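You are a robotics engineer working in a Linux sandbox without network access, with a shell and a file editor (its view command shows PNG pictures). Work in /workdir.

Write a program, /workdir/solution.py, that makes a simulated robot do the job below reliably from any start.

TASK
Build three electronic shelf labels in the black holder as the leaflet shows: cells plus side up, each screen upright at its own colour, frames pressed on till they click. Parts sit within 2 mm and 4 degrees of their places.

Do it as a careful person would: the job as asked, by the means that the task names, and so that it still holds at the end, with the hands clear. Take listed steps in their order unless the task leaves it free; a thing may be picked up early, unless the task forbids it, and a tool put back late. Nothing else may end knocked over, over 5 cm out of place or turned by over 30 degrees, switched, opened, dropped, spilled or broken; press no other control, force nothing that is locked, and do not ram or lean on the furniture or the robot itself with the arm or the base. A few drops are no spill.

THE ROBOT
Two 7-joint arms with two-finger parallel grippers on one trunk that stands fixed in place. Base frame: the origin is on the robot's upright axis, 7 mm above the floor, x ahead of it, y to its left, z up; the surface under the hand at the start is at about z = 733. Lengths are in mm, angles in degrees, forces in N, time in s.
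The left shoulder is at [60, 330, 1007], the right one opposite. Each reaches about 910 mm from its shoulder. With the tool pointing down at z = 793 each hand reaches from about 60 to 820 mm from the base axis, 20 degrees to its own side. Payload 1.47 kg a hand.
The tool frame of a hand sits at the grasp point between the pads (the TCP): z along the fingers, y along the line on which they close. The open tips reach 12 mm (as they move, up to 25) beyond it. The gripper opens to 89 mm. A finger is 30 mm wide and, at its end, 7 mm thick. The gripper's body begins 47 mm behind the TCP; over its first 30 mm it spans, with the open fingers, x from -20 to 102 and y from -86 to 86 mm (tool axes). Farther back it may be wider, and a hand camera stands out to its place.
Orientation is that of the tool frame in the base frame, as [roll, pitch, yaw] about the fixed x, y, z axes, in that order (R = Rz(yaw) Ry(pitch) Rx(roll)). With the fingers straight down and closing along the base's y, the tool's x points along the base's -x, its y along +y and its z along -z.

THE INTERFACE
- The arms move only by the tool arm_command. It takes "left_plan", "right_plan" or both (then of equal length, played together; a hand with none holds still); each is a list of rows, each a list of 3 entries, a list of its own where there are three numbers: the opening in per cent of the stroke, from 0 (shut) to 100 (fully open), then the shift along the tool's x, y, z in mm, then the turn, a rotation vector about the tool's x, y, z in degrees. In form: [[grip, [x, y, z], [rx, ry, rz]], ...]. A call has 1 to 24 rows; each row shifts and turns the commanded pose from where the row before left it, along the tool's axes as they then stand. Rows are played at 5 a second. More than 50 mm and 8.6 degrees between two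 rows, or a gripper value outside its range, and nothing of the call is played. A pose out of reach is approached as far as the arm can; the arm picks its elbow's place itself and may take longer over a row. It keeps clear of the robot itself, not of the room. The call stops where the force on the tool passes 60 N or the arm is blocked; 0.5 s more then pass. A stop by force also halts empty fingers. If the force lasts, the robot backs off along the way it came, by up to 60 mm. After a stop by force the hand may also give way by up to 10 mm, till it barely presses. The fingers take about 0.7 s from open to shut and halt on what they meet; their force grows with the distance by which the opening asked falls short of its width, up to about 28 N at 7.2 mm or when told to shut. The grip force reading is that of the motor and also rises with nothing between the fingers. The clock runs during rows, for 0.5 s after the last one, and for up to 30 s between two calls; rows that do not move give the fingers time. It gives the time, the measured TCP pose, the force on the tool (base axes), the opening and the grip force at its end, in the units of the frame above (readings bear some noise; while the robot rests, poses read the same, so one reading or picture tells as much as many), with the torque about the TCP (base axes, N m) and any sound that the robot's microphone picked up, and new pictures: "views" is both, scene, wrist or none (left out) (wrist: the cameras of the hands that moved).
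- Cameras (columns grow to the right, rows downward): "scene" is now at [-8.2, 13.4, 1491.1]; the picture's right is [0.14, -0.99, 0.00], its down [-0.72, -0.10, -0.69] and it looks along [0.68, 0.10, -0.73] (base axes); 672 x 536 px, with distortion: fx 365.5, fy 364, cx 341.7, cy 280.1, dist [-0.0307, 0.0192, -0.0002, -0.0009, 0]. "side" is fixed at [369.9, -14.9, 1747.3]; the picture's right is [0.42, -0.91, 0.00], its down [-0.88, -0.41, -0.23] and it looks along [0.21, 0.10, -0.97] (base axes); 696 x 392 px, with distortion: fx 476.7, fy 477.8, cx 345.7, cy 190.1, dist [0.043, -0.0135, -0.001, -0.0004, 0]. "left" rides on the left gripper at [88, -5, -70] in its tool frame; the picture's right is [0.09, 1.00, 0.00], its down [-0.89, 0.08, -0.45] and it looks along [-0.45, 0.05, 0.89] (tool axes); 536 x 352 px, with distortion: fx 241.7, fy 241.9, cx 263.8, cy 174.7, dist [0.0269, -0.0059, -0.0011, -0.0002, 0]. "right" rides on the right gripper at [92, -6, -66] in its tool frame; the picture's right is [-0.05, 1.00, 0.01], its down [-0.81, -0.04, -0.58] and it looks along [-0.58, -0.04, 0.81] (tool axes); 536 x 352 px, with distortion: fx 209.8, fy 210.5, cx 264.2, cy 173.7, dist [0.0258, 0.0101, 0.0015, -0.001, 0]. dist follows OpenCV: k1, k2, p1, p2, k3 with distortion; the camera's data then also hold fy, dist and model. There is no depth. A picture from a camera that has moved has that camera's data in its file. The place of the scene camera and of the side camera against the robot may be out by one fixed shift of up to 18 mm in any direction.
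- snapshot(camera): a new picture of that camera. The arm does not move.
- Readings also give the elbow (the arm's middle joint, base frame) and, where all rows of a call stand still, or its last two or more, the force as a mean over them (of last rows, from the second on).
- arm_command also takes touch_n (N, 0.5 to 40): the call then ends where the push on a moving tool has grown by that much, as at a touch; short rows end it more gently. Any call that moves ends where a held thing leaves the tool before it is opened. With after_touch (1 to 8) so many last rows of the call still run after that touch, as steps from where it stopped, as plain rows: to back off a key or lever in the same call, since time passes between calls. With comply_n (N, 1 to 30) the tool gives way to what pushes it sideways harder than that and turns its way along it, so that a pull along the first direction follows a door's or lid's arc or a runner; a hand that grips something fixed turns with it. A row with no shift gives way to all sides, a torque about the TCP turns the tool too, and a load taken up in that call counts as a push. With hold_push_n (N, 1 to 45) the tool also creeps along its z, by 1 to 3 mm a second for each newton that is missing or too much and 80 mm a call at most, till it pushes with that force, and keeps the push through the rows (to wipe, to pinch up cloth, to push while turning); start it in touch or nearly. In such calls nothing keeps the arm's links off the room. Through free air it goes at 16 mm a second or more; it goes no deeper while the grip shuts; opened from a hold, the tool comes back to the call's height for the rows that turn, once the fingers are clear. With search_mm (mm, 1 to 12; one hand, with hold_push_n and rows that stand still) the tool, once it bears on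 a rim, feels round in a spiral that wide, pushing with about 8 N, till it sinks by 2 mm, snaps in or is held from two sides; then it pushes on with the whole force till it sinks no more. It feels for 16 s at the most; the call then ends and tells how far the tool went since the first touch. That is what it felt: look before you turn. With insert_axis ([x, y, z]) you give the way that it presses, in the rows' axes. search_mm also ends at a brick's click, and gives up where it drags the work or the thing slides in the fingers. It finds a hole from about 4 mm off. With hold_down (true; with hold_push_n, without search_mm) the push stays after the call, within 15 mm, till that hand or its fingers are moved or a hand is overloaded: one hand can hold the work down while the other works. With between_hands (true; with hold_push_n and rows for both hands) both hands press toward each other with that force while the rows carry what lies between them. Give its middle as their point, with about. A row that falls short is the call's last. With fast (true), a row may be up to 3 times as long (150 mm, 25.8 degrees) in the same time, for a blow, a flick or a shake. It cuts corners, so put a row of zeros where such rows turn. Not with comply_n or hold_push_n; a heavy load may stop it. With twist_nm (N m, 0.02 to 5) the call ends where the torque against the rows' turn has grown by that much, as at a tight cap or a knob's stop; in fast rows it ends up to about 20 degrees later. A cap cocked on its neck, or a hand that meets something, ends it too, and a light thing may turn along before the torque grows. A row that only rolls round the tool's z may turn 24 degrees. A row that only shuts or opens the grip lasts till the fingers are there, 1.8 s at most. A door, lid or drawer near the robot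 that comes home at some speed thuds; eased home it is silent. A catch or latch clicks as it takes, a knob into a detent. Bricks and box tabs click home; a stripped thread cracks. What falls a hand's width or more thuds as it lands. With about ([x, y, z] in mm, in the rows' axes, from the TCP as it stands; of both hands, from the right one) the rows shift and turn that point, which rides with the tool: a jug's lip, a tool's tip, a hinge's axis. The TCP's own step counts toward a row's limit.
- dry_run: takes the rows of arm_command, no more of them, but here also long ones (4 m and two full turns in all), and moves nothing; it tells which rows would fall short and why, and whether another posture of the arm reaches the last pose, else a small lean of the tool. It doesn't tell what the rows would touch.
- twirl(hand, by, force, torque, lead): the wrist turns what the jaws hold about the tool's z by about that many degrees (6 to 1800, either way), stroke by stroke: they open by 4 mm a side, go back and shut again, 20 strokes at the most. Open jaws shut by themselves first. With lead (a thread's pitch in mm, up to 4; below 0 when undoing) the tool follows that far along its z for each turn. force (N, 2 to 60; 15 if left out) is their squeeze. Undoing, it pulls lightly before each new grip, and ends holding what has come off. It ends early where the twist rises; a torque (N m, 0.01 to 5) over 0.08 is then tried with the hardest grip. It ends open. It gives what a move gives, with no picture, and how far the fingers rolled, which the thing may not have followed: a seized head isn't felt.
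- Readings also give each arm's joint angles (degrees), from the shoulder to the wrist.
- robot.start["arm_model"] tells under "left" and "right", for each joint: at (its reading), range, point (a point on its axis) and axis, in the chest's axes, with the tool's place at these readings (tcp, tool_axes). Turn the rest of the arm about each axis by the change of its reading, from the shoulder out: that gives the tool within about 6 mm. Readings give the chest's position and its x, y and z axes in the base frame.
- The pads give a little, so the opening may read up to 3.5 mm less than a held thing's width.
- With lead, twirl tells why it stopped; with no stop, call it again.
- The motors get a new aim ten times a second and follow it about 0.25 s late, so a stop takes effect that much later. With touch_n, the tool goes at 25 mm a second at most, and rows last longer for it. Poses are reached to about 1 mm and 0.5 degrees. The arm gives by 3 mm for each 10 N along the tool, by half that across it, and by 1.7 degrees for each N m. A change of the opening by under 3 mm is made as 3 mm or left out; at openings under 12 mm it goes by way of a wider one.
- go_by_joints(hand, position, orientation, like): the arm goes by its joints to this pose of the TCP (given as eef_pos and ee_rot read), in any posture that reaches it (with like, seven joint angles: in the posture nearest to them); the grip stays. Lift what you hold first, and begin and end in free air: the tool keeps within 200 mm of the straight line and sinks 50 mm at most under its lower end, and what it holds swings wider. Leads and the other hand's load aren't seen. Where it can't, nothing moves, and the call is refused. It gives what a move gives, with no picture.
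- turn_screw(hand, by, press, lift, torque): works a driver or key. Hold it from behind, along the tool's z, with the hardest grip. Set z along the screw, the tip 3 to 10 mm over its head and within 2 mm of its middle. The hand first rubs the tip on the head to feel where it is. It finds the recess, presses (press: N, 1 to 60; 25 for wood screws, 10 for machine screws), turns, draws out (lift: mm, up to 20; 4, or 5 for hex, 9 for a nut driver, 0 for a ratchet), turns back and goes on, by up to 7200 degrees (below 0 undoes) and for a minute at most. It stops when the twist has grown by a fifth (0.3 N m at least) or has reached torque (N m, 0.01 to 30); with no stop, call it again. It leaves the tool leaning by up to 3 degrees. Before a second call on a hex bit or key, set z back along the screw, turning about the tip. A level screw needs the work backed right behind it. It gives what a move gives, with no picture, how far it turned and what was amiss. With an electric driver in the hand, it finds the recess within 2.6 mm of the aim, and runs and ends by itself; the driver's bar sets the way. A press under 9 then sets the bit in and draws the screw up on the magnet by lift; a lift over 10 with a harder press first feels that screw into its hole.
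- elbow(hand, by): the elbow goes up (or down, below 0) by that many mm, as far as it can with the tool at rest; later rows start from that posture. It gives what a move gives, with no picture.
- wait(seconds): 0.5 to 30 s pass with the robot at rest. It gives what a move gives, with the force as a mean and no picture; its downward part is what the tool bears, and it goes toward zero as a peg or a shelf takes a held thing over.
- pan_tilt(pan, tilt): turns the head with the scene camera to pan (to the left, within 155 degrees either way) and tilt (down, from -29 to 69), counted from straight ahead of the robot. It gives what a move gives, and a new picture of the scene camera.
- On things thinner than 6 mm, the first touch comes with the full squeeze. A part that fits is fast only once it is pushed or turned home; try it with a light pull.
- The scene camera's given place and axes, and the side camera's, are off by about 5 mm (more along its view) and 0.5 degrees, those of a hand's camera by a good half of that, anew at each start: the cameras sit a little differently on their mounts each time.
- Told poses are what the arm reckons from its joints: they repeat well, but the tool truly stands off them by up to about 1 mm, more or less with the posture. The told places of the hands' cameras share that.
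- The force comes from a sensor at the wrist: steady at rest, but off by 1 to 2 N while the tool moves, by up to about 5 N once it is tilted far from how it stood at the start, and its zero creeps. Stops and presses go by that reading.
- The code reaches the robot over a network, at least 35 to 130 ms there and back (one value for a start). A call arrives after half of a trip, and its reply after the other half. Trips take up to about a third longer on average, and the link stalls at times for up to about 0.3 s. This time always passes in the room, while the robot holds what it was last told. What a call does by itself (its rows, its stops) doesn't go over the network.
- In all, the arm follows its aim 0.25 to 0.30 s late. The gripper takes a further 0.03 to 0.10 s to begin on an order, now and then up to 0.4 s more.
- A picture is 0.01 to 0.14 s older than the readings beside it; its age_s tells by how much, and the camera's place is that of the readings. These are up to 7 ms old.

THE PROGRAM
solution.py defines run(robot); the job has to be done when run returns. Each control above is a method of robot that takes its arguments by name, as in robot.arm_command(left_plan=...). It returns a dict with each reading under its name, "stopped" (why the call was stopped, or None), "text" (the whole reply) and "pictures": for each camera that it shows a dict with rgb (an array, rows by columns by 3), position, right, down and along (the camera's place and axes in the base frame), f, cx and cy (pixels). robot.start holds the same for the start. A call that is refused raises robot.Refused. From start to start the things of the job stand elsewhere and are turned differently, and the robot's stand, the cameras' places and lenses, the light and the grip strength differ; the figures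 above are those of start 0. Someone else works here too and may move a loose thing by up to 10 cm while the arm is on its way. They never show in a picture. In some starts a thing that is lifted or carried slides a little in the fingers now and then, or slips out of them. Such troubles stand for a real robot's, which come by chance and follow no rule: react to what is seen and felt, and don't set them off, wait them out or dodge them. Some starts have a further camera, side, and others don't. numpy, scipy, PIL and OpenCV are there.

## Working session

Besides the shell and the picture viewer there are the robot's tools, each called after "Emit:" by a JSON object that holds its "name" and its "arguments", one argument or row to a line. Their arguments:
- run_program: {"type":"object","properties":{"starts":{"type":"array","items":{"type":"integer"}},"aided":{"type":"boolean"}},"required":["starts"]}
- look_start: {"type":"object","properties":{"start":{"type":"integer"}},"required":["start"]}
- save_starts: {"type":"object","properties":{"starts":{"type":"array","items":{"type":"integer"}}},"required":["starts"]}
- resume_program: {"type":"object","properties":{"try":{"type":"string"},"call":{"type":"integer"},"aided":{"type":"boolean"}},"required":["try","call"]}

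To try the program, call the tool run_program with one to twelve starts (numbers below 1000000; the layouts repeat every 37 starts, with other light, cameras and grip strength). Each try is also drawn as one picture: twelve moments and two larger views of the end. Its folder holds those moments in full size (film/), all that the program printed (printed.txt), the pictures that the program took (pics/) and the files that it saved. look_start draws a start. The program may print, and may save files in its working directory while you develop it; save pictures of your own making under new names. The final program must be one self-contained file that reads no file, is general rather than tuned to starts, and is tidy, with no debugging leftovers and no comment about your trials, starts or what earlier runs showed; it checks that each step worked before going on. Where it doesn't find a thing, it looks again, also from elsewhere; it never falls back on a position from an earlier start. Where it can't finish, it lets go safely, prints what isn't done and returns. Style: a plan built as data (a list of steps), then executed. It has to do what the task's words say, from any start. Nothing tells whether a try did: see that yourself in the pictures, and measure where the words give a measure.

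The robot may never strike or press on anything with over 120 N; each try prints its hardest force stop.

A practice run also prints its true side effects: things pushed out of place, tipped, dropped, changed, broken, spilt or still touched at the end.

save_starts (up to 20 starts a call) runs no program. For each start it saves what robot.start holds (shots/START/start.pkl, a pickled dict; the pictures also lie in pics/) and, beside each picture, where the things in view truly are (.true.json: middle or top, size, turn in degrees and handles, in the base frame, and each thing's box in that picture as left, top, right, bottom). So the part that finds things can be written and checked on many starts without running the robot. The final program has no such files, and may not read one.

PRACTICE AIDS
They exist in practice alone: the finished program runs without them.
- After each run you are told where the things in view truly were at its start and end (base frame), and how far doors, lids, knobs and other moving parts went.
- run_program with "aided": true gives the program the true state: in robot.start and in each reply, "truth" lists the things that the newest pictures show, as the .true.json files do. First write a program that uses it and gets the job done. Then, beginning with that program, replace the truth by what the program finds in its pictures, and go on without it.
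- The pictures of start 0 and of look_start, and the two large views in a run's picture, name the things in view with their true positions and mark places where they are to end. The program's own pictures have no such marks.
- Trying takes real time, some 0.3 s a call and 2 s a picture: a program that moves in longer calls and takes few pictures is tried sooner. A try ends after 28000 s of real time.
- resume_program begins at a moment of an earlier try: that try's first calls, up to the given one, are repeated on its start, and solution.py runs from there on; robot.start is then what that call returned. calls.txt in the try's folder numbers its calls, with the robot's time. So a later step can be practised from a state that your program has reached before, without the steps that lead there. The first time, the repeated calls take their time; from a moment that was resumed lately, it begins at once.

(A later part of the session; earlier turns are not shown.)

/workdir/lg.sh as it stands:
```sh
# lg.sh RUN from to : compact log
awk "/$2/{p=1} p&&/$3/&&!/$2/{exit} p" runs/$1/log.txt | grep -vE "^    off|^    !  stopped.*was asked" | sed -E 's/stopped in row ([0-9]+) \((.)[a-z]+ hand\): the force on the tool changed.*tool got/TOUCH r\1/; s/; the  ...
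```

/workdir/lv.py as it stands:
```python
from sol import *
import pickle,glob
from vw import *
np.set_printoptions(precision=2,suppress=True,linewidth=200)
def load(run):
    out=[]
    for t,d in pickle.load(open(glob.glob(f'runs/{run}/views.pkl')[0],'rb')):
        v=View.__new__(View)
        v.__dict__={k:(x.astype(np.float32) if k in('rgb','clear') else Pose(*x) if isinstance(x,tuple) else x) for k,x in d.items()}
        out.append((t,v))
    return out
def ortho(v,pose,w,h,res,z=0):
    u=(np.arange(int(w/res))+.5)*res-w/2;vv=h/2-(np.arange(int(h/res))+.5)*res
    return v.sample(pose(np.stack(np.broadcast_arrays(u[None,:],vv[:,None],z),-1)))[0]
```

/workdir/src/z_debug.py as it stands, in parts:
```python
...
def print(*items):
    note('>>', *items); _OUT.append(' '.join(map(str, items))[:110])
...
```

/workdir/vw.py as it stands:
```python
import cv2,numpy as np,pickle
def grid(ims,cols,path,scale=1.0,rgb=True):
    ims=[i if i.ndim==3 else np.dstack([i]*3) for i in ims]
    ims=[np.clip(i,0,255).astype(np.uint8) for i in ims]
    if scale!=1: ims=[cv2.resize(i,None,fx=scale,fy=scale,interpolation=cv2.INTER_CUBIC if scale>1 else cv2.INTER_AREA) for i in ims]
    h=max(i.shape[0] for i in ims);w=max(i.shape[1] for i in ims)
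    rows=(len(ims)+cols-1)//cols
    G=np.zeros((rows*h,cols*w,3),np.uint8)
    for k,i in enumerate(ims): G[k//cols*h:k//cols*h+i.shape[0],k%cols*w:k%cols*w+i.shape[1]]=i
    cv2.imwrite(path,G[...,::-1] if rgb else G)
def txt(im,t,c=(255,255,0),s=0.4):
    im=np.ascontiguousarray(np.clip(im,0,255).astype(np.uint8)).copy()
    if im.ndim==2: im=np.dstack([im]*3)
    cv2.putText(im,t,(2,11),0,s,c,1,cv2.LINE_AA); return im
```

```bash
cd /workdir && python st.py 038 | head -70
```

```text
038_start28 scale ['108.24'] cells 0.2/1 0.3/1 0.4/2 0.3/1 0.3/1 0.0/1 | scr -0.0 0.2 -0.1 | top 2.2 2.0 0.7 0.8 0.5 0.4 0.2 | snaps 3 surveys 4 legs 17
     frame1 735.70  confirm 0.21 [ 0.87 -2.22 -13.49] h -12.54 37.14
     frame1 735.70  in hand 0.56 [-0.01 0.18 -1.83] [12.54 -0.15 -0.17]
     frame1 735.70  in hand 0.71 [-0.14 -1.23 -1.02] [20.51 -0.26 -0.01]
     frame1 735.70  in hand 0.85 [ 0.06 -0.16 -3. ] [-14.57 0.02 0.05]
     frame1 735.70  in hand 0.87 [ 0.06 0.49 -0.9 ] [ 6.26 -0.26 -0.17]
038_start48 scale ['107.56'] cells 0.1/1 0.3/1 0.1/1 0.3/1 0.2/1 -0.0/1 | scr -0.3 -0.2 -0.4 | top  | snaps 3 surveys 4 legs 15
     frame1 682.70  in hand 0.64 [-0.19 -1.67 4.16] [10.22 -0.01 0.01]
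     frame1 682.70  in hand 0.84 [ 0.14 1.37 -4.68] [-11.24 0.16 -0.13]
     frame3 779.20  in hand 0.51 [ 0.15 -0.04 0.54] [3.43 0.2 0.03]
038_start49 scale ['94.73'] cells 0.0/1 -0.0/1 0.1/1 -0.1/1 -0.0/1 -0.0/1 | scr -0.2 -0.2 -0.4 | top  | snaps 3 surveys 4 legs 15
038_start52 scale ['93.96'] cells -0.0/1 -0.1/1 -0.0/1 0.2/1 -0.7/1 -0.1/1 | scr -0.3 -0.1 -0.2 | top 0.8 0.9 1.2 1.4 1.6 1.3 | snaps 3 surveys 4 legs 16
     screen3 602.40 >> fit a screen in label 3: the left hand fell short
038_start54 scale ['100.76'] cells 0.1/1 0.1/1 0.2/1 0.1/1 0.3/2 | scr  | top  | snaps 0 surveys 4 legs 16
     shell1 119.60  confirm 0.11 [-3.02 -4.66 5.14] h 5.38 0.00
     cell3 421.80  ! stopped in row 5 (right hand): the held thing left the tool; the commanded pose is now the measured on
     cell3 421.80 >> fit a cell in label 3: stopped in row 5 (right hand): the held thing left the tool; the commanded pose
     cell3 421.80  LOST at [ 693.44 -296.19 789.46] [(637.0, -298.0, 768.0, '', 0.96), (693.0, -257.0, 753.0, '', 0.71), (5
     cell3 495.20 >> fit a cell in label 3: the fingers met something beside the part
     cell3 511.60 >> fit a cell in label 3: the fingers met something beside the part
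     cell3 527.50 >> fit a cell in label 3: the fingers met something beside the part
     cell3 542.80 >> fit a cell in label 3: the fingers met something beside the part
     cell3 558.20 >> fit a cell in label 3: the fingers met something beside the part
     cell3 573.70 >> fit a cell in label 3: the fingers met something beside the part
     cell3 573.70 >> Not done: fit a cell in label 3; fit a screen in label 1; fit a screen in label 2; fit a screen in lab
038_start55 scale ['95.76'] cells 0.2/1 0.2/1 0.2/1 -0.1/1 -0.2/1 0.1/1 | scr -0.7 -0.7 0.1 | top  | snaps 3 surveys 4 legs 16
     frame2 739.30  in hand 0.53 [-0.14 0.07 -0.54] [ 0.77 -0.28 0.06]
038_start56 scale ['102.25'] cells -0.0/1 -0.1/1 0.1/1 -0.0/1 0.1/1 0.2/1 | scr -0.1 -0.1 -0.1 | top  | snaps 3 surveys 4 legs 16
038_start60 scale ['100.44'] cells 0.3/1 -0.1/1 0.2/1 0.1/1 0.1/1 0.0/1 | scr -0.1 0.1 -0.1 | top 1.5 1.2 0.8 1.0 0.9 0.9 0.8 | snaps 3 surveys 4 legs 15
038_start68 scale ['98.42'] cells -0.0/1 -0.0/1 0.3/1 0.1/1 0.1/1 0.0/1 | scr -0.1 -0.2 -0.4 | top 1.4 1.3 | snaps 3 surveys 4 legs 18
     shell2 176.00  confirm 0.01 [-0.23 -0.09 1.94] h 2.24 0.00
038_start69 scale ['99.84'] cells 0.1/1 0.1/1 0.2/1 0.3/1 0.2/1 -0.0/2 | scr -0.5 -0.3 -0.0 | top 1.1 | snaps 3 surveys 5 legs 18
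     shell2 182.40  confirm 0.05 [ 0.73 -0.07 0.22] h 0.06 0.00
```

```bash
cd /workdir && cp -r src old/src_038 && sh lg.sh 038_start54 "fit a cell in label 3 421" "fit a cell in label 3 542" 170 | grep -vE "in hand|holder|grip|SEATED|TAMP" | head -40; python - <<'E'
from lv import *
V=load('038_start54')
i=[i for i,(t,v) in enumerate(V) if t=='view_over' and 'seat' not in v.ctx][-1]
grid([V[i][1].rgb,V[-12][1].rgb,V[-11][1].rgb,V[-7][1].rgb],2,'v/a.png',1.25)
E
```

```text
fit a cell in label 3 421.80
 leg right cost 0.15 lean 20.00 twist -34.26 [694.58 -295.62 767.76] [683.17 -126.17 764.44]
 [view 55] approach 426.70
 confirm 0.96 [0.97 -0.01 -1.27] h 10.21 0.00
 [view 56] approach 429.90
 near 0.97 [0.04 -0.27 0.14]
 ! stopped in row 5 (right hand): the held thing left the tool 435.20
>> fit a cell in label 3: stopped in row 5 (right hand): the held thing left the tool
 [view 57] view_over 440.50
 LOST at [693.44 -296.19 789.46] [(637.0, -298.0, 768.0, '', 0.96), (693.0, -257.0, 753.0, '', 0.71), (576.0, -73.0, 768.0, '', 0.63)]
fit a cell in label 3 445.80
 leg right cost 0.17 lean 20.00 twist -37.69 [637.47 -297.65 768.12] [683.17 -126.17 764.44]
 [view 58] approach 449.70
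 confirm 0.97 [0.84 -0.35 -1.45] h 10.39 0.00
 [view 59] approach 452.80
 near 0.97 [0.04 -0.36 0.17]
 [view 60] place 461.90
 [view 61] hover 465.40
 [view 62] view_over 474.00
 press 15 [-1. 0.3 -2.5] [-0.7 -0.9 14.6] 0.00 [-70.3, 27.3, 79.2]
 press 24 [0. 0.1 -0.5] [1.3 -1.7 25.3] 0.00 [-70.6, 26.8, 79.9]
fit a cell in label 3 495.20
 leg right cost 0.14 lean 0.00 twist -34.57 [692.51 -256.54 752.67] [680.12 -154.81 764.44]
 [view 63] approach 501.00
 confirm 0.96 [0.15 -0.01 -1.18] h -4.80 0.00
 [view 64] approach 505.10
 near 0.96 [-0.02 -0.04 0.06]
>> fit a cell in label 3: the fingers met something beside the part
fit a cell in label 3 511.60
 leg right cost 0.06 lean 0.00 twist 15.43 [692.42 -256.65 751.52] [680.12 -154.81 764.44]
 [view 65] approach 516.50
 confirm 0.95 [-0.14 -0.27 -0.35] h -5.11 0.00
 [view 66] approach 520.50
 near 0.96 [0.27 -0.55 0.15]
>> fit a cell in label 3: the fingers met something beside the part
fit a cell in label 3 527.50
 leg right cost 0.63 lean 0.00 twist -84.60 [691.91 -256.85 751.25] [680.12 -154.81 764.44]
 [view 67] approach 532.70
 confirm 0.95 [-1.1 0.5 -0.19] h -5.23 0.00
 [view 68] approach 536.70
```

View /workdir/v/a.png

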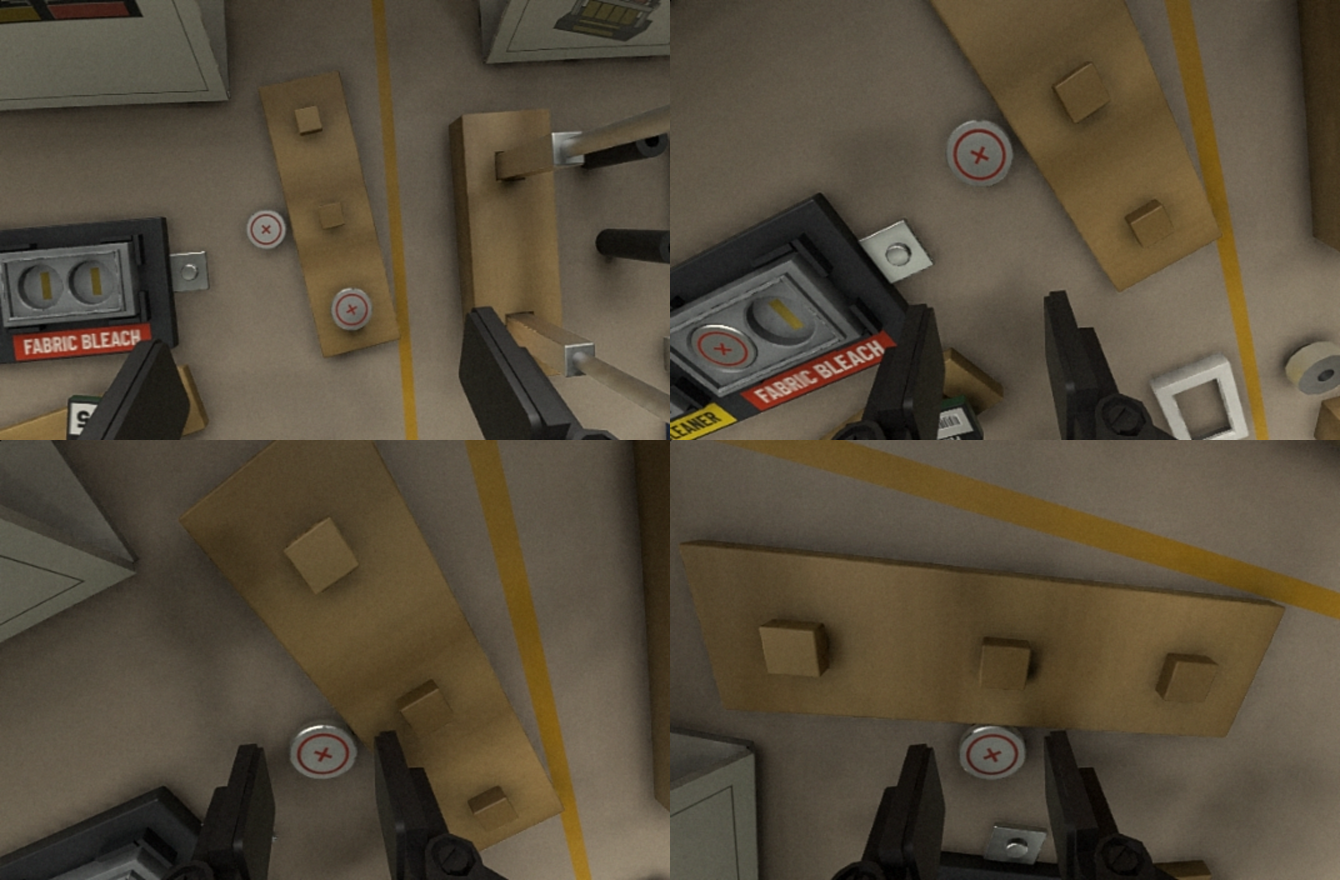

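```bash
cd /workdir && awk '/fit a screen in label 3 602/{p=1} p' runs/038_start52/log.txt | grep -vE "view|changed" | head -12 | sed -E 's/ +/ /g' | cut -c1-170; sh lg.sh 038_start28 "press frame 2" "zzz" 110 | grep -vE "view|TOUCH|held"; grep -hE "^      press (2[7-9]|3[5-9]|44|5)" runs/038_*/log.txt | wc -l; python - <<'E'
import re,glob,numpy as np
X=[]
for f in glob.glob('runs/038_*/log.txt'):
    o=None
    for l in open(f):
        if m:=re.match(r'  top (left|right) (\S+)',l): o=float(m[2])
        if o and (m:=re.match(r' +press (\d+) \[.*?\] \[(.*?)\] (\S+)',l)): X.append(float(m[3])-o)
print(np.sort(X).round(1))
E
grep -n "left the tool" runs/022_start13/log.txt | cut -c1-140; grep -c . runs/022_start13/calls.txt; grep "^cal" runs/022_start13/log.txt; grep -E " (49[0-9])\.[0-9] s" runs/038_start54/calls.txt
```

```text
fit a screen in label 3 602.40
 leg left cost 1.63 lean 25.00 twist -109.64 [559.5 -61.88 765.65] [ 675.89 -105.2 766.5 ]
 off [-0.22 -1.93 5. ] [-0.6 0.1 0.1] [20.4, 60.8, 13.2, 51.5, 10.8, 81.2, -122.6]
>> fit a screen in label 3: the left hand fell short
fit a screen in label 3 619.40
 leg left cost 1.63 lean 25.00 twist -109.64 [559.5 -61.88 765.65] [ 675.89 -105.2 766.5 ]
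 confirm 0.99 [-0.74 -0.59 0.32] h 12.24 0.00
 near 0.99 [ 0.02 -0.32 -0.19]
 grip 0.02 [0.2 0.1 0.5] depth 4.06
 in hand 0.94 [-0.15 -0.11 -0.3 ] [-0.02 0.06 0.08]
 SEATED cell 0.95 [-1.05 0.2 -0.07] [0. 0. 0.]
 SEATED cell 0.94 [-0.73 0.62 -0.08] [0. 0. 0.]
press frame 2 home 921.00
 top right 63.29 62.00
 top gap 0.67
 press 27 [0.2 0.9 -1.1] [-0.5 1. 32.1] 65.10 [-138.8, 52.8, 132.4]
 top gap 0.77
 ! snap None 942.60
 press 36 [-0.3 -0.1 -1.9] [0.9 0.5 41.1] 64.80 [-139.3, 52.8, 132.9]
 SEATED frame 0.91 [-0.33 0.13 -0.21] [0. 0. 0.38]
press frame 3 home 964.70
 top right 63.29 62.00
 top gap 0.47
 press 27 [-0.9 -0.4 -0.8] [5. 1.6 29.3] 64.50 [-11.7, -43.5, 84.8]
 top gap 0.37
 press 36 [-1. -0.6 -1.1] [9. 2.6 37.2] 65.10 [-10.2, -43.7, 83.8]
 top gap 0.17
 ! snap None 994.70
 press 44 [-0.2 -0.4 -1.8] [11.3 3.3 43.8] 65.10 [-9.8, -43.3, 82.7]
 SEATED frame 0.99 [-0.17 -0.08 -0.01] [0. 0. -0.]
>> All three labels are built and their frames have clicked.
50
[-2.1 -0.6  0.   0.7  0.9  0.9  0.9  0.9  0.9  1.1  1.2  1.2  1.5  1.8
  1.8  1.8  1.8  1.8  1.8  3.5  4.5  4.7 10.6]
182:    !  stopped in row 6 (right hand): the held thing left the tool; the commanded pose is now the measured one 417.00
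183:>> fit a cell in label 3: stopped in row 6 (right hand): the held thing left the tool; the commanded pose is now the measured one
480
cal left 6 touch 0.16 [-1.48  3.01 -2.25  0.29 -0.44  0.11] [754.75  95.07 737.44] -86.69 97.19
cal right 6 touch -0.76 [ 1.63  3.07  2.08  0.27 -0.1   0.18] [754.55  93.88 737.09] -86.76 97.05
368 493.7 s arm_command
369 495.2 s go_by_joints
370 495.3 s dry_run
371 499.5 s arm_command
```

```bash
cd /workdir; ls; wc -l src/*; cat mk.sh; cat src/a_base.py src/b_models.py
```

```text
cal.pkl
cal0.npy
cells.npy
dets.pkl
dets2.pkl
e1.py
e2.py
e3.py
e4.py
ed.py
exp
final.py
geo.py
holders.pkl
inhand.pkl
lg.sh
lv.py
mk.sh
mkexp.py
old
pics
runs
scr.pkl
shots
show.py
showh.py
sol.py
solution.py
src
st.py
start0
t1.py
t10.py
t11.py
t12.py
t13.py
t14.py
t15.py
t16.py
t17.py
t18.py
t19.py
t2.py
t20.py
t21.py
t22.py
t23.py
t24.py
t25.py
t26.py
t27.py
t28.py
t3.py
t30.py
t31.py
t32.py
t33.py
t34.py
t4.py
t5.py
t6.py
t7.py
t8.py
t9.py
tr.py
v
vw.py
  130 src/a_base.py
   68 src/b_models.py
  268 src/c_vision.py
  202 src/d_hand.py
   66 src/e_route.py
  154 src/f_bench.py
  433 src/g_job.py
   41 src/h_plan.py
   47 src/z_debug.py
 1409 total
cat src/[a-k]_*.py > sol.py
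cat sol.py src/z_debug.py > solution.py
printf '\n\ndef note(*a): pass\n' >> sol.py
cat src/[a-k]_*.py | grep -v '#D$' > final.py
"""Build three electronic shelf labels in the black holder.

The hands work leaning forward: that lengthens their reach, makes the hand
cameras look down, and lets the low corners of the fingers (the "nip") hold
flat parts by their upper edge. Parts are found and measured by fitting edge
models to the pictures. Lengths are in mm, angles in degrees, forces in N.
"""
from collections import namedtuple
from itertools import product

import cv2
import numpy as np
from scipy import fft
from scipy.ndimage import gaussian_filter, gaussian_filter1d, maximum_filter
from scipy.optimize import least_squares, linear_sum_assignment
from scipy.spatial.transform import Rotation

UP = np.array([0.0, 0.0, 1.0])


class Setback(Exception):
    """Something did not go as planned; the step looks again and retries."""


# ---------------------------------------------------------------- geometry

def turn(vector):
    return Rotation.from_rotvec(vector, degrees=True).as_matrix()


def turn_vector(matrix):
    return Rotation.from_matrix(matrix).as_rotvec(degrees=True)


def spin(angle):
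    cos, sin = np.cos(np.radians(angle)), np.sin(np.radians(angle))
    return np.array([[cos, -sin, 0], [sin, cos, 0], [0, 0, 1]])


def toward(heading):
    return spin(heading)[:, 0]


def heading_of(vector):
    return float(np.degrees(np.arctan2(vector[1], vector[0])))


def wrap(angle, period=360.0):
    return (angle + period / 2) % period - period / 2


def apart(a, b):
    """Distance of two points as seen from above."""
    return float(np.hypot(a[0] - b[0], a[1] - b[1]))


class Pose:
    """A position with three axes."""

    def __init__(self, at, axes=np.eye(3)):
        self.at, self.axes = np.array(at, float), np.array(axes, float)

    def __call__(self, points):
        return np.asarray(points, float) @ self.axes.T + self.at

    def __matmul__(self, other):
        return Pose(self(other.at), self.axes @ other.axes)

    def inverse(self):
        return Pose(-self.at @ self.axes, self.axes.T)

    def shifted(self, by):
        return Pose(self.at + by, self.axes)

    def spun(self, angle):
        return Pose(self.at, self.axes @ spin(angle))

    def levelled(self):
        return Pose(self.at, spin(self.yaw))

    def blended(self, other, share):
        """The pose this share of the way to the other."""
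        change = self.inverse() @ other
        return self @ Pose(share * change.at, turn(share * turn_vector(change.axes)))

    @property
    def yaw(self):
        return heading_of(self.axes[:, 0])

    @property
    def tilt(self):
        return float(np.degrees(np.arccos(np.clip(self.axes[2, 2], -1, 1))))


# ---------------------------------------------------------------- the hand's shape

STROKE = 88.7
FINGER_HALF_WIDTH = 15.0
FINGER_THICKNESS = 7.0


def tip_length(opening):
    """How far the finger tips stand beyond the TCP; they swing on 55 mm links."""
    return np.sqrt(55.0 ** 2 - (35.5 - (STROKE - opening) / 2) ** 2) - 29.7


def leaning(heading, lean):
    """Tool axes with the camera toward heading and the tips leaning that way."""
    return spin(heading) @ np.diag([1.0, -1.0, -1.0]) @ turn([0, lean, 0])


def nip(opening):
    """The point between the fingers' low corners, in the tool's axes."""
    return np.array([-FINGER_HALF_WIDTH, 0, tip_length(opening)])


def nip_at(point, heading, lean, opening):
    """The tool pose that puts the nip at this point."""
    axes = leaning(heading, lean)
    return Pose(point - axes @ nip(opening), axes)


def tool_heading(tool):
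    return heading_of(tool.axes[:, 1]) + 90


def tool_pose(reading, side):
    axes = Rotation.from_euler('xyz', reading[side + '_ee_rot'], degrees=True).as_matrix()
    return Pose(reading[side + '_eef_pos'], axes)


# ---------------------------------------------------------------- the parts' shapes
# Proportions only: all are multiplied by the scale measured on the holder.
# A part's origin is the middle of its top face (for the shell: of its deck).

LIGHT, DARK, YELLOW, ANY, RED_LINE = range(5)
BAYS = (-1, 0, 1)
BAY_PITCH = 95.2
POCKET_OFFSET = 14.3
STRIP_OFFSET = -35.0
PANEL_OFFSET = -3.8


def edge(start, end, z, cue, weight=1.0, wall=0.0):
    """Rows of point, outward normal, cue, weight and the height of the wall below; the inside lies to the left."""
    start, end = np.array(start, float), np.array(end, float)
    length = np.linalg.norm(end - start)
    along = (end - start) / length
    count = max(1, round(length / 4))
    return [[*(start + along * length * (i + 0.5) / count), z, along[1], -along[0], 0, cue, weight, wall]
            for i in range(count)]


def rectangle(x, y, width, depth, z, cue, weight=1.0, wall=0.0, hole=False):
    corners = [(x + sx * width / 2, y + sy * depth / 2) for sx, sy in ((-1, -1), (1, -1), (1, 1), (-1, 1))]
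    if hole:
        corners.reverse()
    return [row for i in range(4) for row in edge(corners[i - 1], corners[i], z, cue, weight, wall)]


def circle(x, radius, z, cue, weight=1.0, wall=0.0):
    return [[x + radius * np.cos(a), radius * np.sin(a), z, np.cos(a), np.sin(a), 0, cue, weight, wall]
            for a in np.arange(20) * np.pi / 10]


Shape = namedtuple('Shape', 'name length width height period edges')

STRIP = Shape('strip', 80.4, 15.4, 0.0, 180, np.array(rectangle(0, 0, 80.4, 15.4, 0, LIGHT)))
HOLDER = Shape('holder', 295.0, 79.0, 8.0, 360, np.array(
    [row for bay in (-1, 0, 1) for row in rectangle(bay * BAY_PITCH, STRIP_OFFSET, 80.4, 15.4, 0, LIGHT)]
    + edge((147.5, -44), (147.5, -14), 0, DARK) + edge((147.5, 14), (147.5, 35), 0, DARK)
    + edge((-147.5, 35), (-147.5, 14), 0, DARK) + edge((-147.5, -14), (-147.5, -44), 0, DARK)
    + edge((147.5, 35), (-147.5, 35), 0, DARK, 0.5)))
SHELL = Shape('shell', 74.0, 42.0, 8.4, 180, np.array(
    rectangle(0, 0, 74, 42, 0, ANY, 0.5, wall=8.4)
    + [row for x in (-POCKET_OFFSET, POCKET_OFFSET)
       for row in rectangle(x, 0, 4.6, 15.8, -5, YELLOW) + circle(x, 12.9, -0.5, ANY, 0.15)]))
CELL = Shape('cell', 24.5, 24.5, 5.0, 0, np.array(
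    circle(0, 8.75, 0, RED_LINE) + circle(0, 12.25, -0.5, ANY, 0.1)))
DISC = CELL._replace(edges=np.array(circle(0, 12.25, -0.5, ANY)))
SCREEN = Shape('screen', 60.0, 30.0, 5.0, 360, np.array(
    rectangle(0, PANEL_OFFSET, 55.6, 18.1, 0, LIGHT) + rectangle(0, 0, 60, 30, 0, DARK, 0.3)))
FRAME = Shape('frame', 74.0, 42.0, 8.2, 180, np.array(
    rectangle(0, 0, 73.6, 41.7, -0.2, LIGHT, wall=8.4)
    + rectangle(0, 0, 55.2, 25.1, -1.7, LIGHT, wall=0.6, hole=True)))


def silhouette(shape, pose, eye):
    """The shape as it shows from eye: walls that face the eye end at their foot."""
    edges = shape.edges.copy()
    edges[:, 2] -= edges[:, 8] * (((pose.inverse()(eye) - edges[:, :3]) * edges[:, 3:6]).sum(1) > 0)
    return shape._replace(edges=edges)


def corners(shape, pose, scale, margin=1.0):
    """The corners of the box that holds a part."""
    half = np.array([shape.length, shape.width]) * scale / 2 + margin
    return pose([(*half * signs, z) for signs in product((-1, 1), (-1, 1)) for z in (0, -shape.height * scale)])
```

```bash
cd /workdir; cat src/c_vision.py
```

```text
# ---------------------------------------------------------------- seeing

class View:
    """One picture with its camera. mount corrects the camera's told place and turn."""

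    def __init__(self, picture, mount=np.zeros(6), tool=None, opening=STROKE):
        self.rgb = np.asarray(picture['rgb'], np.float32)
        u, _, vt = np.linalg.svd(np.array([picture[k] for k in ('right', 'down', 'along')], float).T)
        self.told = Pose(picture['position'], u @ vt)
        self.camera = self.told @ Pose(mount[:3], turn(mount[3:]))
        self.focal = np.array([picture['f'], picture.get('fy', picture['f'])])
        self.centre = np.array([picture['cx'], picture['cy']])
        self.dist = np.array(picture.get('dist', np.zeros(5)), float)
        self.tool = tool
        self.clear = np.zeros(self.rgb.shape[:2], np.float32)
        self.clear[2:-2, 2:-2] = 1
        if tool is not None:
            self._hide_fingers(opening)

    def _hide_fingers(self, opening):
        tip = tip_length(opening)
        for side in (-1, 1):
            self.hide(self.tool([(x, side * (opening / 2 + y), z) for x in (-17, 17)
                                 for y, z in ((-0.5, tip), (9, tip), (-0.5, -35), (22, -35))]))

    def hide(self, points):
        """Disregard what lies behind the body that these points span."""
        cv2.fillConvexPoly(self.clear, cv2.convexHull(np.round(self.project(points)).astype(np.int32)), 0)

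    def project(self, points):
        local = (points - self.camera.at) @ self.camera.axes
        depth = np.maximum(local[..., 2], 1.0)
        x, y = local[..., 0] / depth, local[..., 1] / depth
        k1, k2, p1, p2, k3 = self.dist
        r2 = np.minimum(x * x + y * y, 3.0)
        gain = 1 + r2 * (k1 + r2 * (k2 + r2 * k3))
        cross = 2 * np.clip(x * y, -3, 3)
        bent = np.stack([x * gain + p1 * cross + p2 * (r2 + 2 * np.minimum(x * x, 3)),
                         y * gain + p2 * cross + p1 * (r2 + 2 * np.minimum(y * y, 3))], -1)
        return bent * self.focal + self.centre

    def sample(self, points):
        """Colours at a 2D array of points, and whether each is in plain view."""
        where = self.project(points).astype(np.float32)
        colours = cv2.remap(self.rgb, where, None, cv2.INTER_CUBIC, borderMode=cv2.BORDER_REPLICATE)
        return np.maximum(colours, 0), cv2.remap(self.clear, where, None, cv2.INTER_LINEAR) > 0.99

    def pixel_size(self, point):
        return max(float((point - self.camera.at) @ self.camera.axes[:, 2]), 50.0) / self.focal[0]


def cues(colours):
    """Lightness, yellowness and redness."""
    r, g, b = np.moveaxis(colours + 8, -1, 0)
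    return r, 2 * (r - b) / (r + b), 2 * (r - g) / (r + g)


def trace_edges(view, shape, pose, scale, reach):
    """Search across each model edge; give the pixels found, their trust and visibility."""
    points = pose(shape.edges[:, :3] * scale)
    normals = shape.edges[:, 3:6] @ pose.axes.T
    tangents = np.cross(pose.axes[:, 2], normals)
    pixel = view.pixel_size(pose.at)
    step, margin = pixel / 4, 10
    half = int(max(reach, 1.5 * pixel) / step) + 1
    offsets = np.arange(-half - margin, half + margin + 1) * step
    lines = points[:, None] + offsets[:, None] * normals[:, None]
    samples = [view.sample(lines + aside * tangents[:, None]) for aside in (-1.1, -0.55, 0, 0.55, 1.1)]
    visible = samples[2][1][:, half + margin - 7:half + margin + 8].all(1)
    visible &= (shape.edges[:, 6] != DARK) | (((view.camera.at - points) * normals).sum(1) < 0)
    light, yellow, red = cues(np.mean([colours for colours, _ in samples], 0))
    light = light / light.mean(1, keepdims=True)
    light, yellow = (-8 * gaussian_filter1d(c, 3.0, order=1) for c in (light, yellow))
    answers = np.array([light, -light, yellow, np.hypot(light, yellow), -50 * gaussian_filter1d(red, 4.0, order=2)])
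    rows = np.arange(len(points))
    answer = answers[shape.edges[:, 6].astype(int), rows][:, margin:-margin]
    best = answer.argmax(1)
    inner = np.clip(best, 1, 2 * half - 1)
    before, peak, after = (answer[rows, inner + k] for k in (-1, 0, 1))
    shift = (inner - half + np.clip((after - before) / np.maximum(4 * peak - 2 * (before + after), 1e-9), -1, 1)) * step
    strength = np.maximum(peak, 0) * (best == inner) * visible
    return view.project(points + shift[:, None] * normals), strength ** 2 / (strength ** 2 + 0.05 ** 2), visible


Fit = namedtuple('Fit', 'pose scale quality support')
LEVEL = (5, 5, 8, 0, 0, 5)
FREE = (5, 5, 8, 8, 8, 5)


def fit(view, shape, guess, scale, freedom=LEVEL, reach=3.0, scale_freedom=0.0):
    """Refine a pose on the picture's edges. freedom: how far it may be off along and about x, y, z."""
    shape = silhouette(shape, guess, view.camera.at)
    spread = np.array([*freedom, scale_freedom], float)
    loose = np.flatnonzero(spread)
    weights = shape.edges[:, 7]
    glare = np.array([0.3, -0.3, 0.3, 0, 0])[shape.edges[:, 6].astype(int)]

    def unpack(values):
        change = np.zeros(7)
        change[loose] = values * spread[loose]
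        return guess @ Pose(change[:3], turn(change[3:6])), scale + change[6]

    def pixels(values, along=0.0):
        pose, size = unpack(values)
        return view.project(pose(shape.edges[:, :3] * size + along * np.cross(UP, shape.edges[:, 3:6])))

    solved = np.zeros(len(loose) + 1)
    for span, tolerance in ((reach, reach), (reach, 1.5), (reach * 0.6, 0.8), (1.3, 0.4), (1.0, 0.3)):
        values = solved[:-1]
        found, trust, visible = trace_edges(view, shape, *unpack(values), span)
        here = pixels(values)
        tangent = pixels(values, 0.5) - here
        across = tangent[:, ::-1] * (-1, 1) / np.maximum(np.linalg.norm(tangent, axis=1, keepdims=True), 1e-9)
        slopes = np.array([((pixels(values + 1e-3 * unit) - here) * across).sum(1) / 1e-3
                           for unit in np.eye(len(loose))] + [glare]).T
        wanted = ((found - here) * across).sum(1) + slopes[:, :-1] @ values
        for _ in range(6):
            miss = wanted - slopes @ solved
            weighted = slopes.T * (weights * trust / (1 + (miss / tolerance) ** 2) ** 2 / 0.3 ** 2)
            solved = np.linalg.solve(weighted @ slopes + np.eye(len(solved)), weighted @ wanted)
    agreed = weights * trust / (1 + (miss / 0.7) ** 4)
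    pose, size = unpack(solved[:-1])
    fit.debug = (miss, trust, solved[-1] * 0.3)  #D
    return Fit(pose, size, agreed.sum() / max(weights @ visible, 0.4 * weights.sum()), agreed.sum() / weights.sum())


def edge_fields(colours):
    """For each cue, the edges' outward normals as complex numbers (squared where they have no sign)."""
    def unit(field, floor):
        return field / np.hypot(abs(field), floor)

    light, yellow, red = cues(colours)
    light, yellow = (-gaussian_filter(c, 0.9, (1, 0)) - 1j * gaussian_filter(c, 0.9, (0, 1))
                     for c in (np.log(light), yellow))
    ridge = gaussian_filter(red, 1.1, (0, 2)) - gaussian_filter(red, 1.1, (2, 0)) - 2j * gaussian_filter(red, 1.1, (1, 1))
    return (unit(light, 0.03), unit(-light, 0.03), unit(yellow, 0.03),
            unit(light ** 2 + yellow ** 2, 0.0006), unit(ridge, 0.01))


def rough_poses(view, shape, middle, extent, scale, count):
    """The level poses within extent of middle at which the shape's edges match best."""
    step = 1.6 if shape.period else 1.2
    size = fft.next_fast_len(int(2 * (extent + 50) / step))
    ticks = (np.arange(size) - size / 2) * step
    grid = middle + np.stack(np.broadcast_arrays(ticks[:, None], ticks, 0), -1)
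    colours, visible = view.sample(grid)
    fields = edge_fields(colours)
    spectra = {cue: fft.fft2((fields[cue] * visible).astype(np.complex64)) for cue in set(shape.edges[:, 6].astype(int))}
    best, best_yaw = np.zeros((size, size)), np.zeros((size, size))
    for yaw in np.arange(0, max(shape.period, 1), 6):
        total = 0
        for cue, spectrum in spectra.items():
            edges = shape.edges[shape.edges[:, 6] == cue]
            cells = np.round(-edges[:, :3] @ spin(yaw).T * scale / step).astype(int)
            normals = (edges[:, 3] - 1j * edges[:, 4]) * np.exp(-1j * np.radians(yaw))
            kernel = np.zeros((size, size), np.complex64)
            np.add.at(kernel, (cells[:, 0], cells[:, 1]), edges[:, 7] * normals ** (1 if cue < ANY else 2))
            total = total + spectrum * fft.fft2(kernel)
        score = fft.ifft2(total).real / shape.edges[:, 7].sum()
        best_yaw[score > best] = yaw
        best = np.maximum(best, score)
    peaks = (best == maximum_filter(best, int(16 / step))) & (best > 0.2) & (np.hypot(ticks[:, None], ticks) < extent)
    order = np.argsort(-best[peaks])[:count]
    return [Pose(at, spin(yaw)) for at, yaw in zip(grid[peaks][order], best_yaw[peaks][order])]


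def patch(view, pose, scale, xs, ys):
    """The colours of a rectangle on a part's top."""
    points = np.stack(np.broadcast_arrays(np.linspace(*xs, 40)[:, None], np.linspace(*ys, 8), 0), -1)
    return view.sample(pose(points * scale))[0]


HUES = {'white': (0.05, 0.0), 'yellow': (0.85, 0.15), 'red': (0.6, 0.55)}


def hue_misses(colours):
    """How far these colours are from each of the hues."""
    return np.linalg.norm(np.subtract(cues(np.median(colours, (0, 1)))[1:], list(HUES.values())), axis=1)


def colour_of(view, shape, pose, scale):
    """A screen's colour; other parts have none."""
    return list(HUES)[hue_misses(patch(view, pose, scale, (-25, -3), (1.3, 3.5))).argmin()] if shape is SCREEN else None


def strip_colours(view, holder, scale):
    """The colour of each bay's strip."""
    strips = [holder @ Pose((bay * BAY_PITCH * scale, STRIP_OFFSET * scale, 0)) for bay in BAYS]
    _, hues = linear_sum_assignment([hue_misses(patch(view, strip, scale, (-38, 38), (-6, 6))) for strip in strips])
    return {bay: list(HUES)[hue] for bay, hue in zip(BAYS, hues)}


def half_turned(screen, scale):
    """A screen's pose after half a turn about the middle of its coloured panel."""
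    return screen @ Pose((0, 2 * PANEL_OFFSET * scale, 0), spin(180))


def looks_right(view, shape, pose, scale):
    """Whether the top is a cell's grey, a frame's white, or a screen's with its lettered header at the far side."""
    def shade(xs, ys):
        return patch(view, pose, scale, xs, ys).mean((0, 1))

    if shape is CELL:
        _, yellow, red = cues(shade((-7, 7), (-7, 7)))
        return abs(yellow) < 0.33 and abs(red) < 0.25
    if shape is FRAME:
        return min(shade((-30, 30), ys)[1] for ys in ((-19, -15), (15, 19))) > 0.72 * np.percentile(view.rgb[..., 1], 99)
    if shape is SCREEN:
        panel, letters = shade((-25, -3), (1.3, 3.5))[0], shade((-18, 18), (7.7, 10.7))[0]
        corner = max(shade(xs, (7.7, 13.2))[0] for xs in ((-27, -22), (22, 27)))
        return corner < 0.65 * panel and letters > corner + 0.18 * panel
    return True


def search_cells(view, middle, extent, scale, count):
    """Discs, rated by their outline and their red ring, which fades with distance."""
    fits = []
    for pose in rough_poses(view, CELL, middle, extent, scale, count) + rough_poses(view, DISC, middle, extent, scale, count):
        ring, disc = (fit(view, shape, pose, scale, (2, 2, 1, 0, 0, 0), 2) for shape in (CELL, DISC))
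        fits.append(max(ring, disc, key=lambda found: found.quality)._replace(quality=(ring.quality + disc.quality) / 2))
    return fits


def search(view, shape, middle, extent, scale, count):
    """Fits of the shape around middle."""
    if shape is CELL:
        fits = search_cells(view, middle, extent, scale, count + 4)
    else:
        fits = [fit(view, shape, pose, scale, (5, 5, 1, 0, 0, 5))
                for pose in rough_poses(view, shape, middle, extent, scale, count)]
    if shape is SCREEN:
        fits += [fit(view, shape, half_turned(found.pose, scale), scale) for found in fits]
    return [found for found in fits if found.support > 0.45 and looks_right(view, shape, found.pose, scale)]


def search_holder(view, middle):
    """The best fit of the holder, grown from any of its strips."""
    fits = []
    for scale in (0.92, 1.0, 1.08):
        for pose in rough_poses(view, STRIP, middle, 330, scale, 4):
            strip = fit(view, STRIP, pose, scale, (5, 5, 0, 0, 0, 5), 4, 0.06)
            axes = spin(wrap(strip.pose.yaw - heading_of(pose.at) + 90, 180) + heading_of(pose.at) - 90)
            for bay in (-1, 0, 1) if strip.quality > 0.6 else ():
                guess = Pose(strip.pose.at - axes @ (bay * BAY_PITCH, STRIP_OFFSET, 0) * strip.scale, axes)
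                fits.append(fit(view, HOLDER, guess, strip.scale, (5, 5, 0, 0, 0, 2), 4, 0.03))
    return max(fits, key=lambda found: found.support, default=None)


def solve_mount(sightings, plate_height):
    """Camera mount, holder pose and scale from (told camera, holder fit) pairs and the felt plate height."""
    first = sightings[0][1]

    def unpack(values):
        return values[:6], Pose(first.pose.at + values[6:9], spin(first.pose.yaw + values[9])), first.scale + values[10]

    def misses(values):
        mount, holder, scale = unpack(values)
        found = [mount / (3, 3, 5, 0.3, 0.3, 0.3)]
        if plate_height is not None:
            found.append([(holder.at[2] - plate_height) / 0.2])
        for camera, seen in sightings:
            relative = camera.inverse() @ seen.pose
            pose = camera @ Pose(mount[:3], turn(mount[3:])) @ Pose(relative.at * scale / seen.scale, relative.axes)
            found += [(pose.at - holder.at) / 0.5, turn_vector(holder.axes.T @ pose.axes)[1:] / (0.2, 0.1)]
        return np.concatenate(found)

    return unpack(least_squares(misses, np.zeros(11), loss='soft_l1', f_scale=2).x)
```

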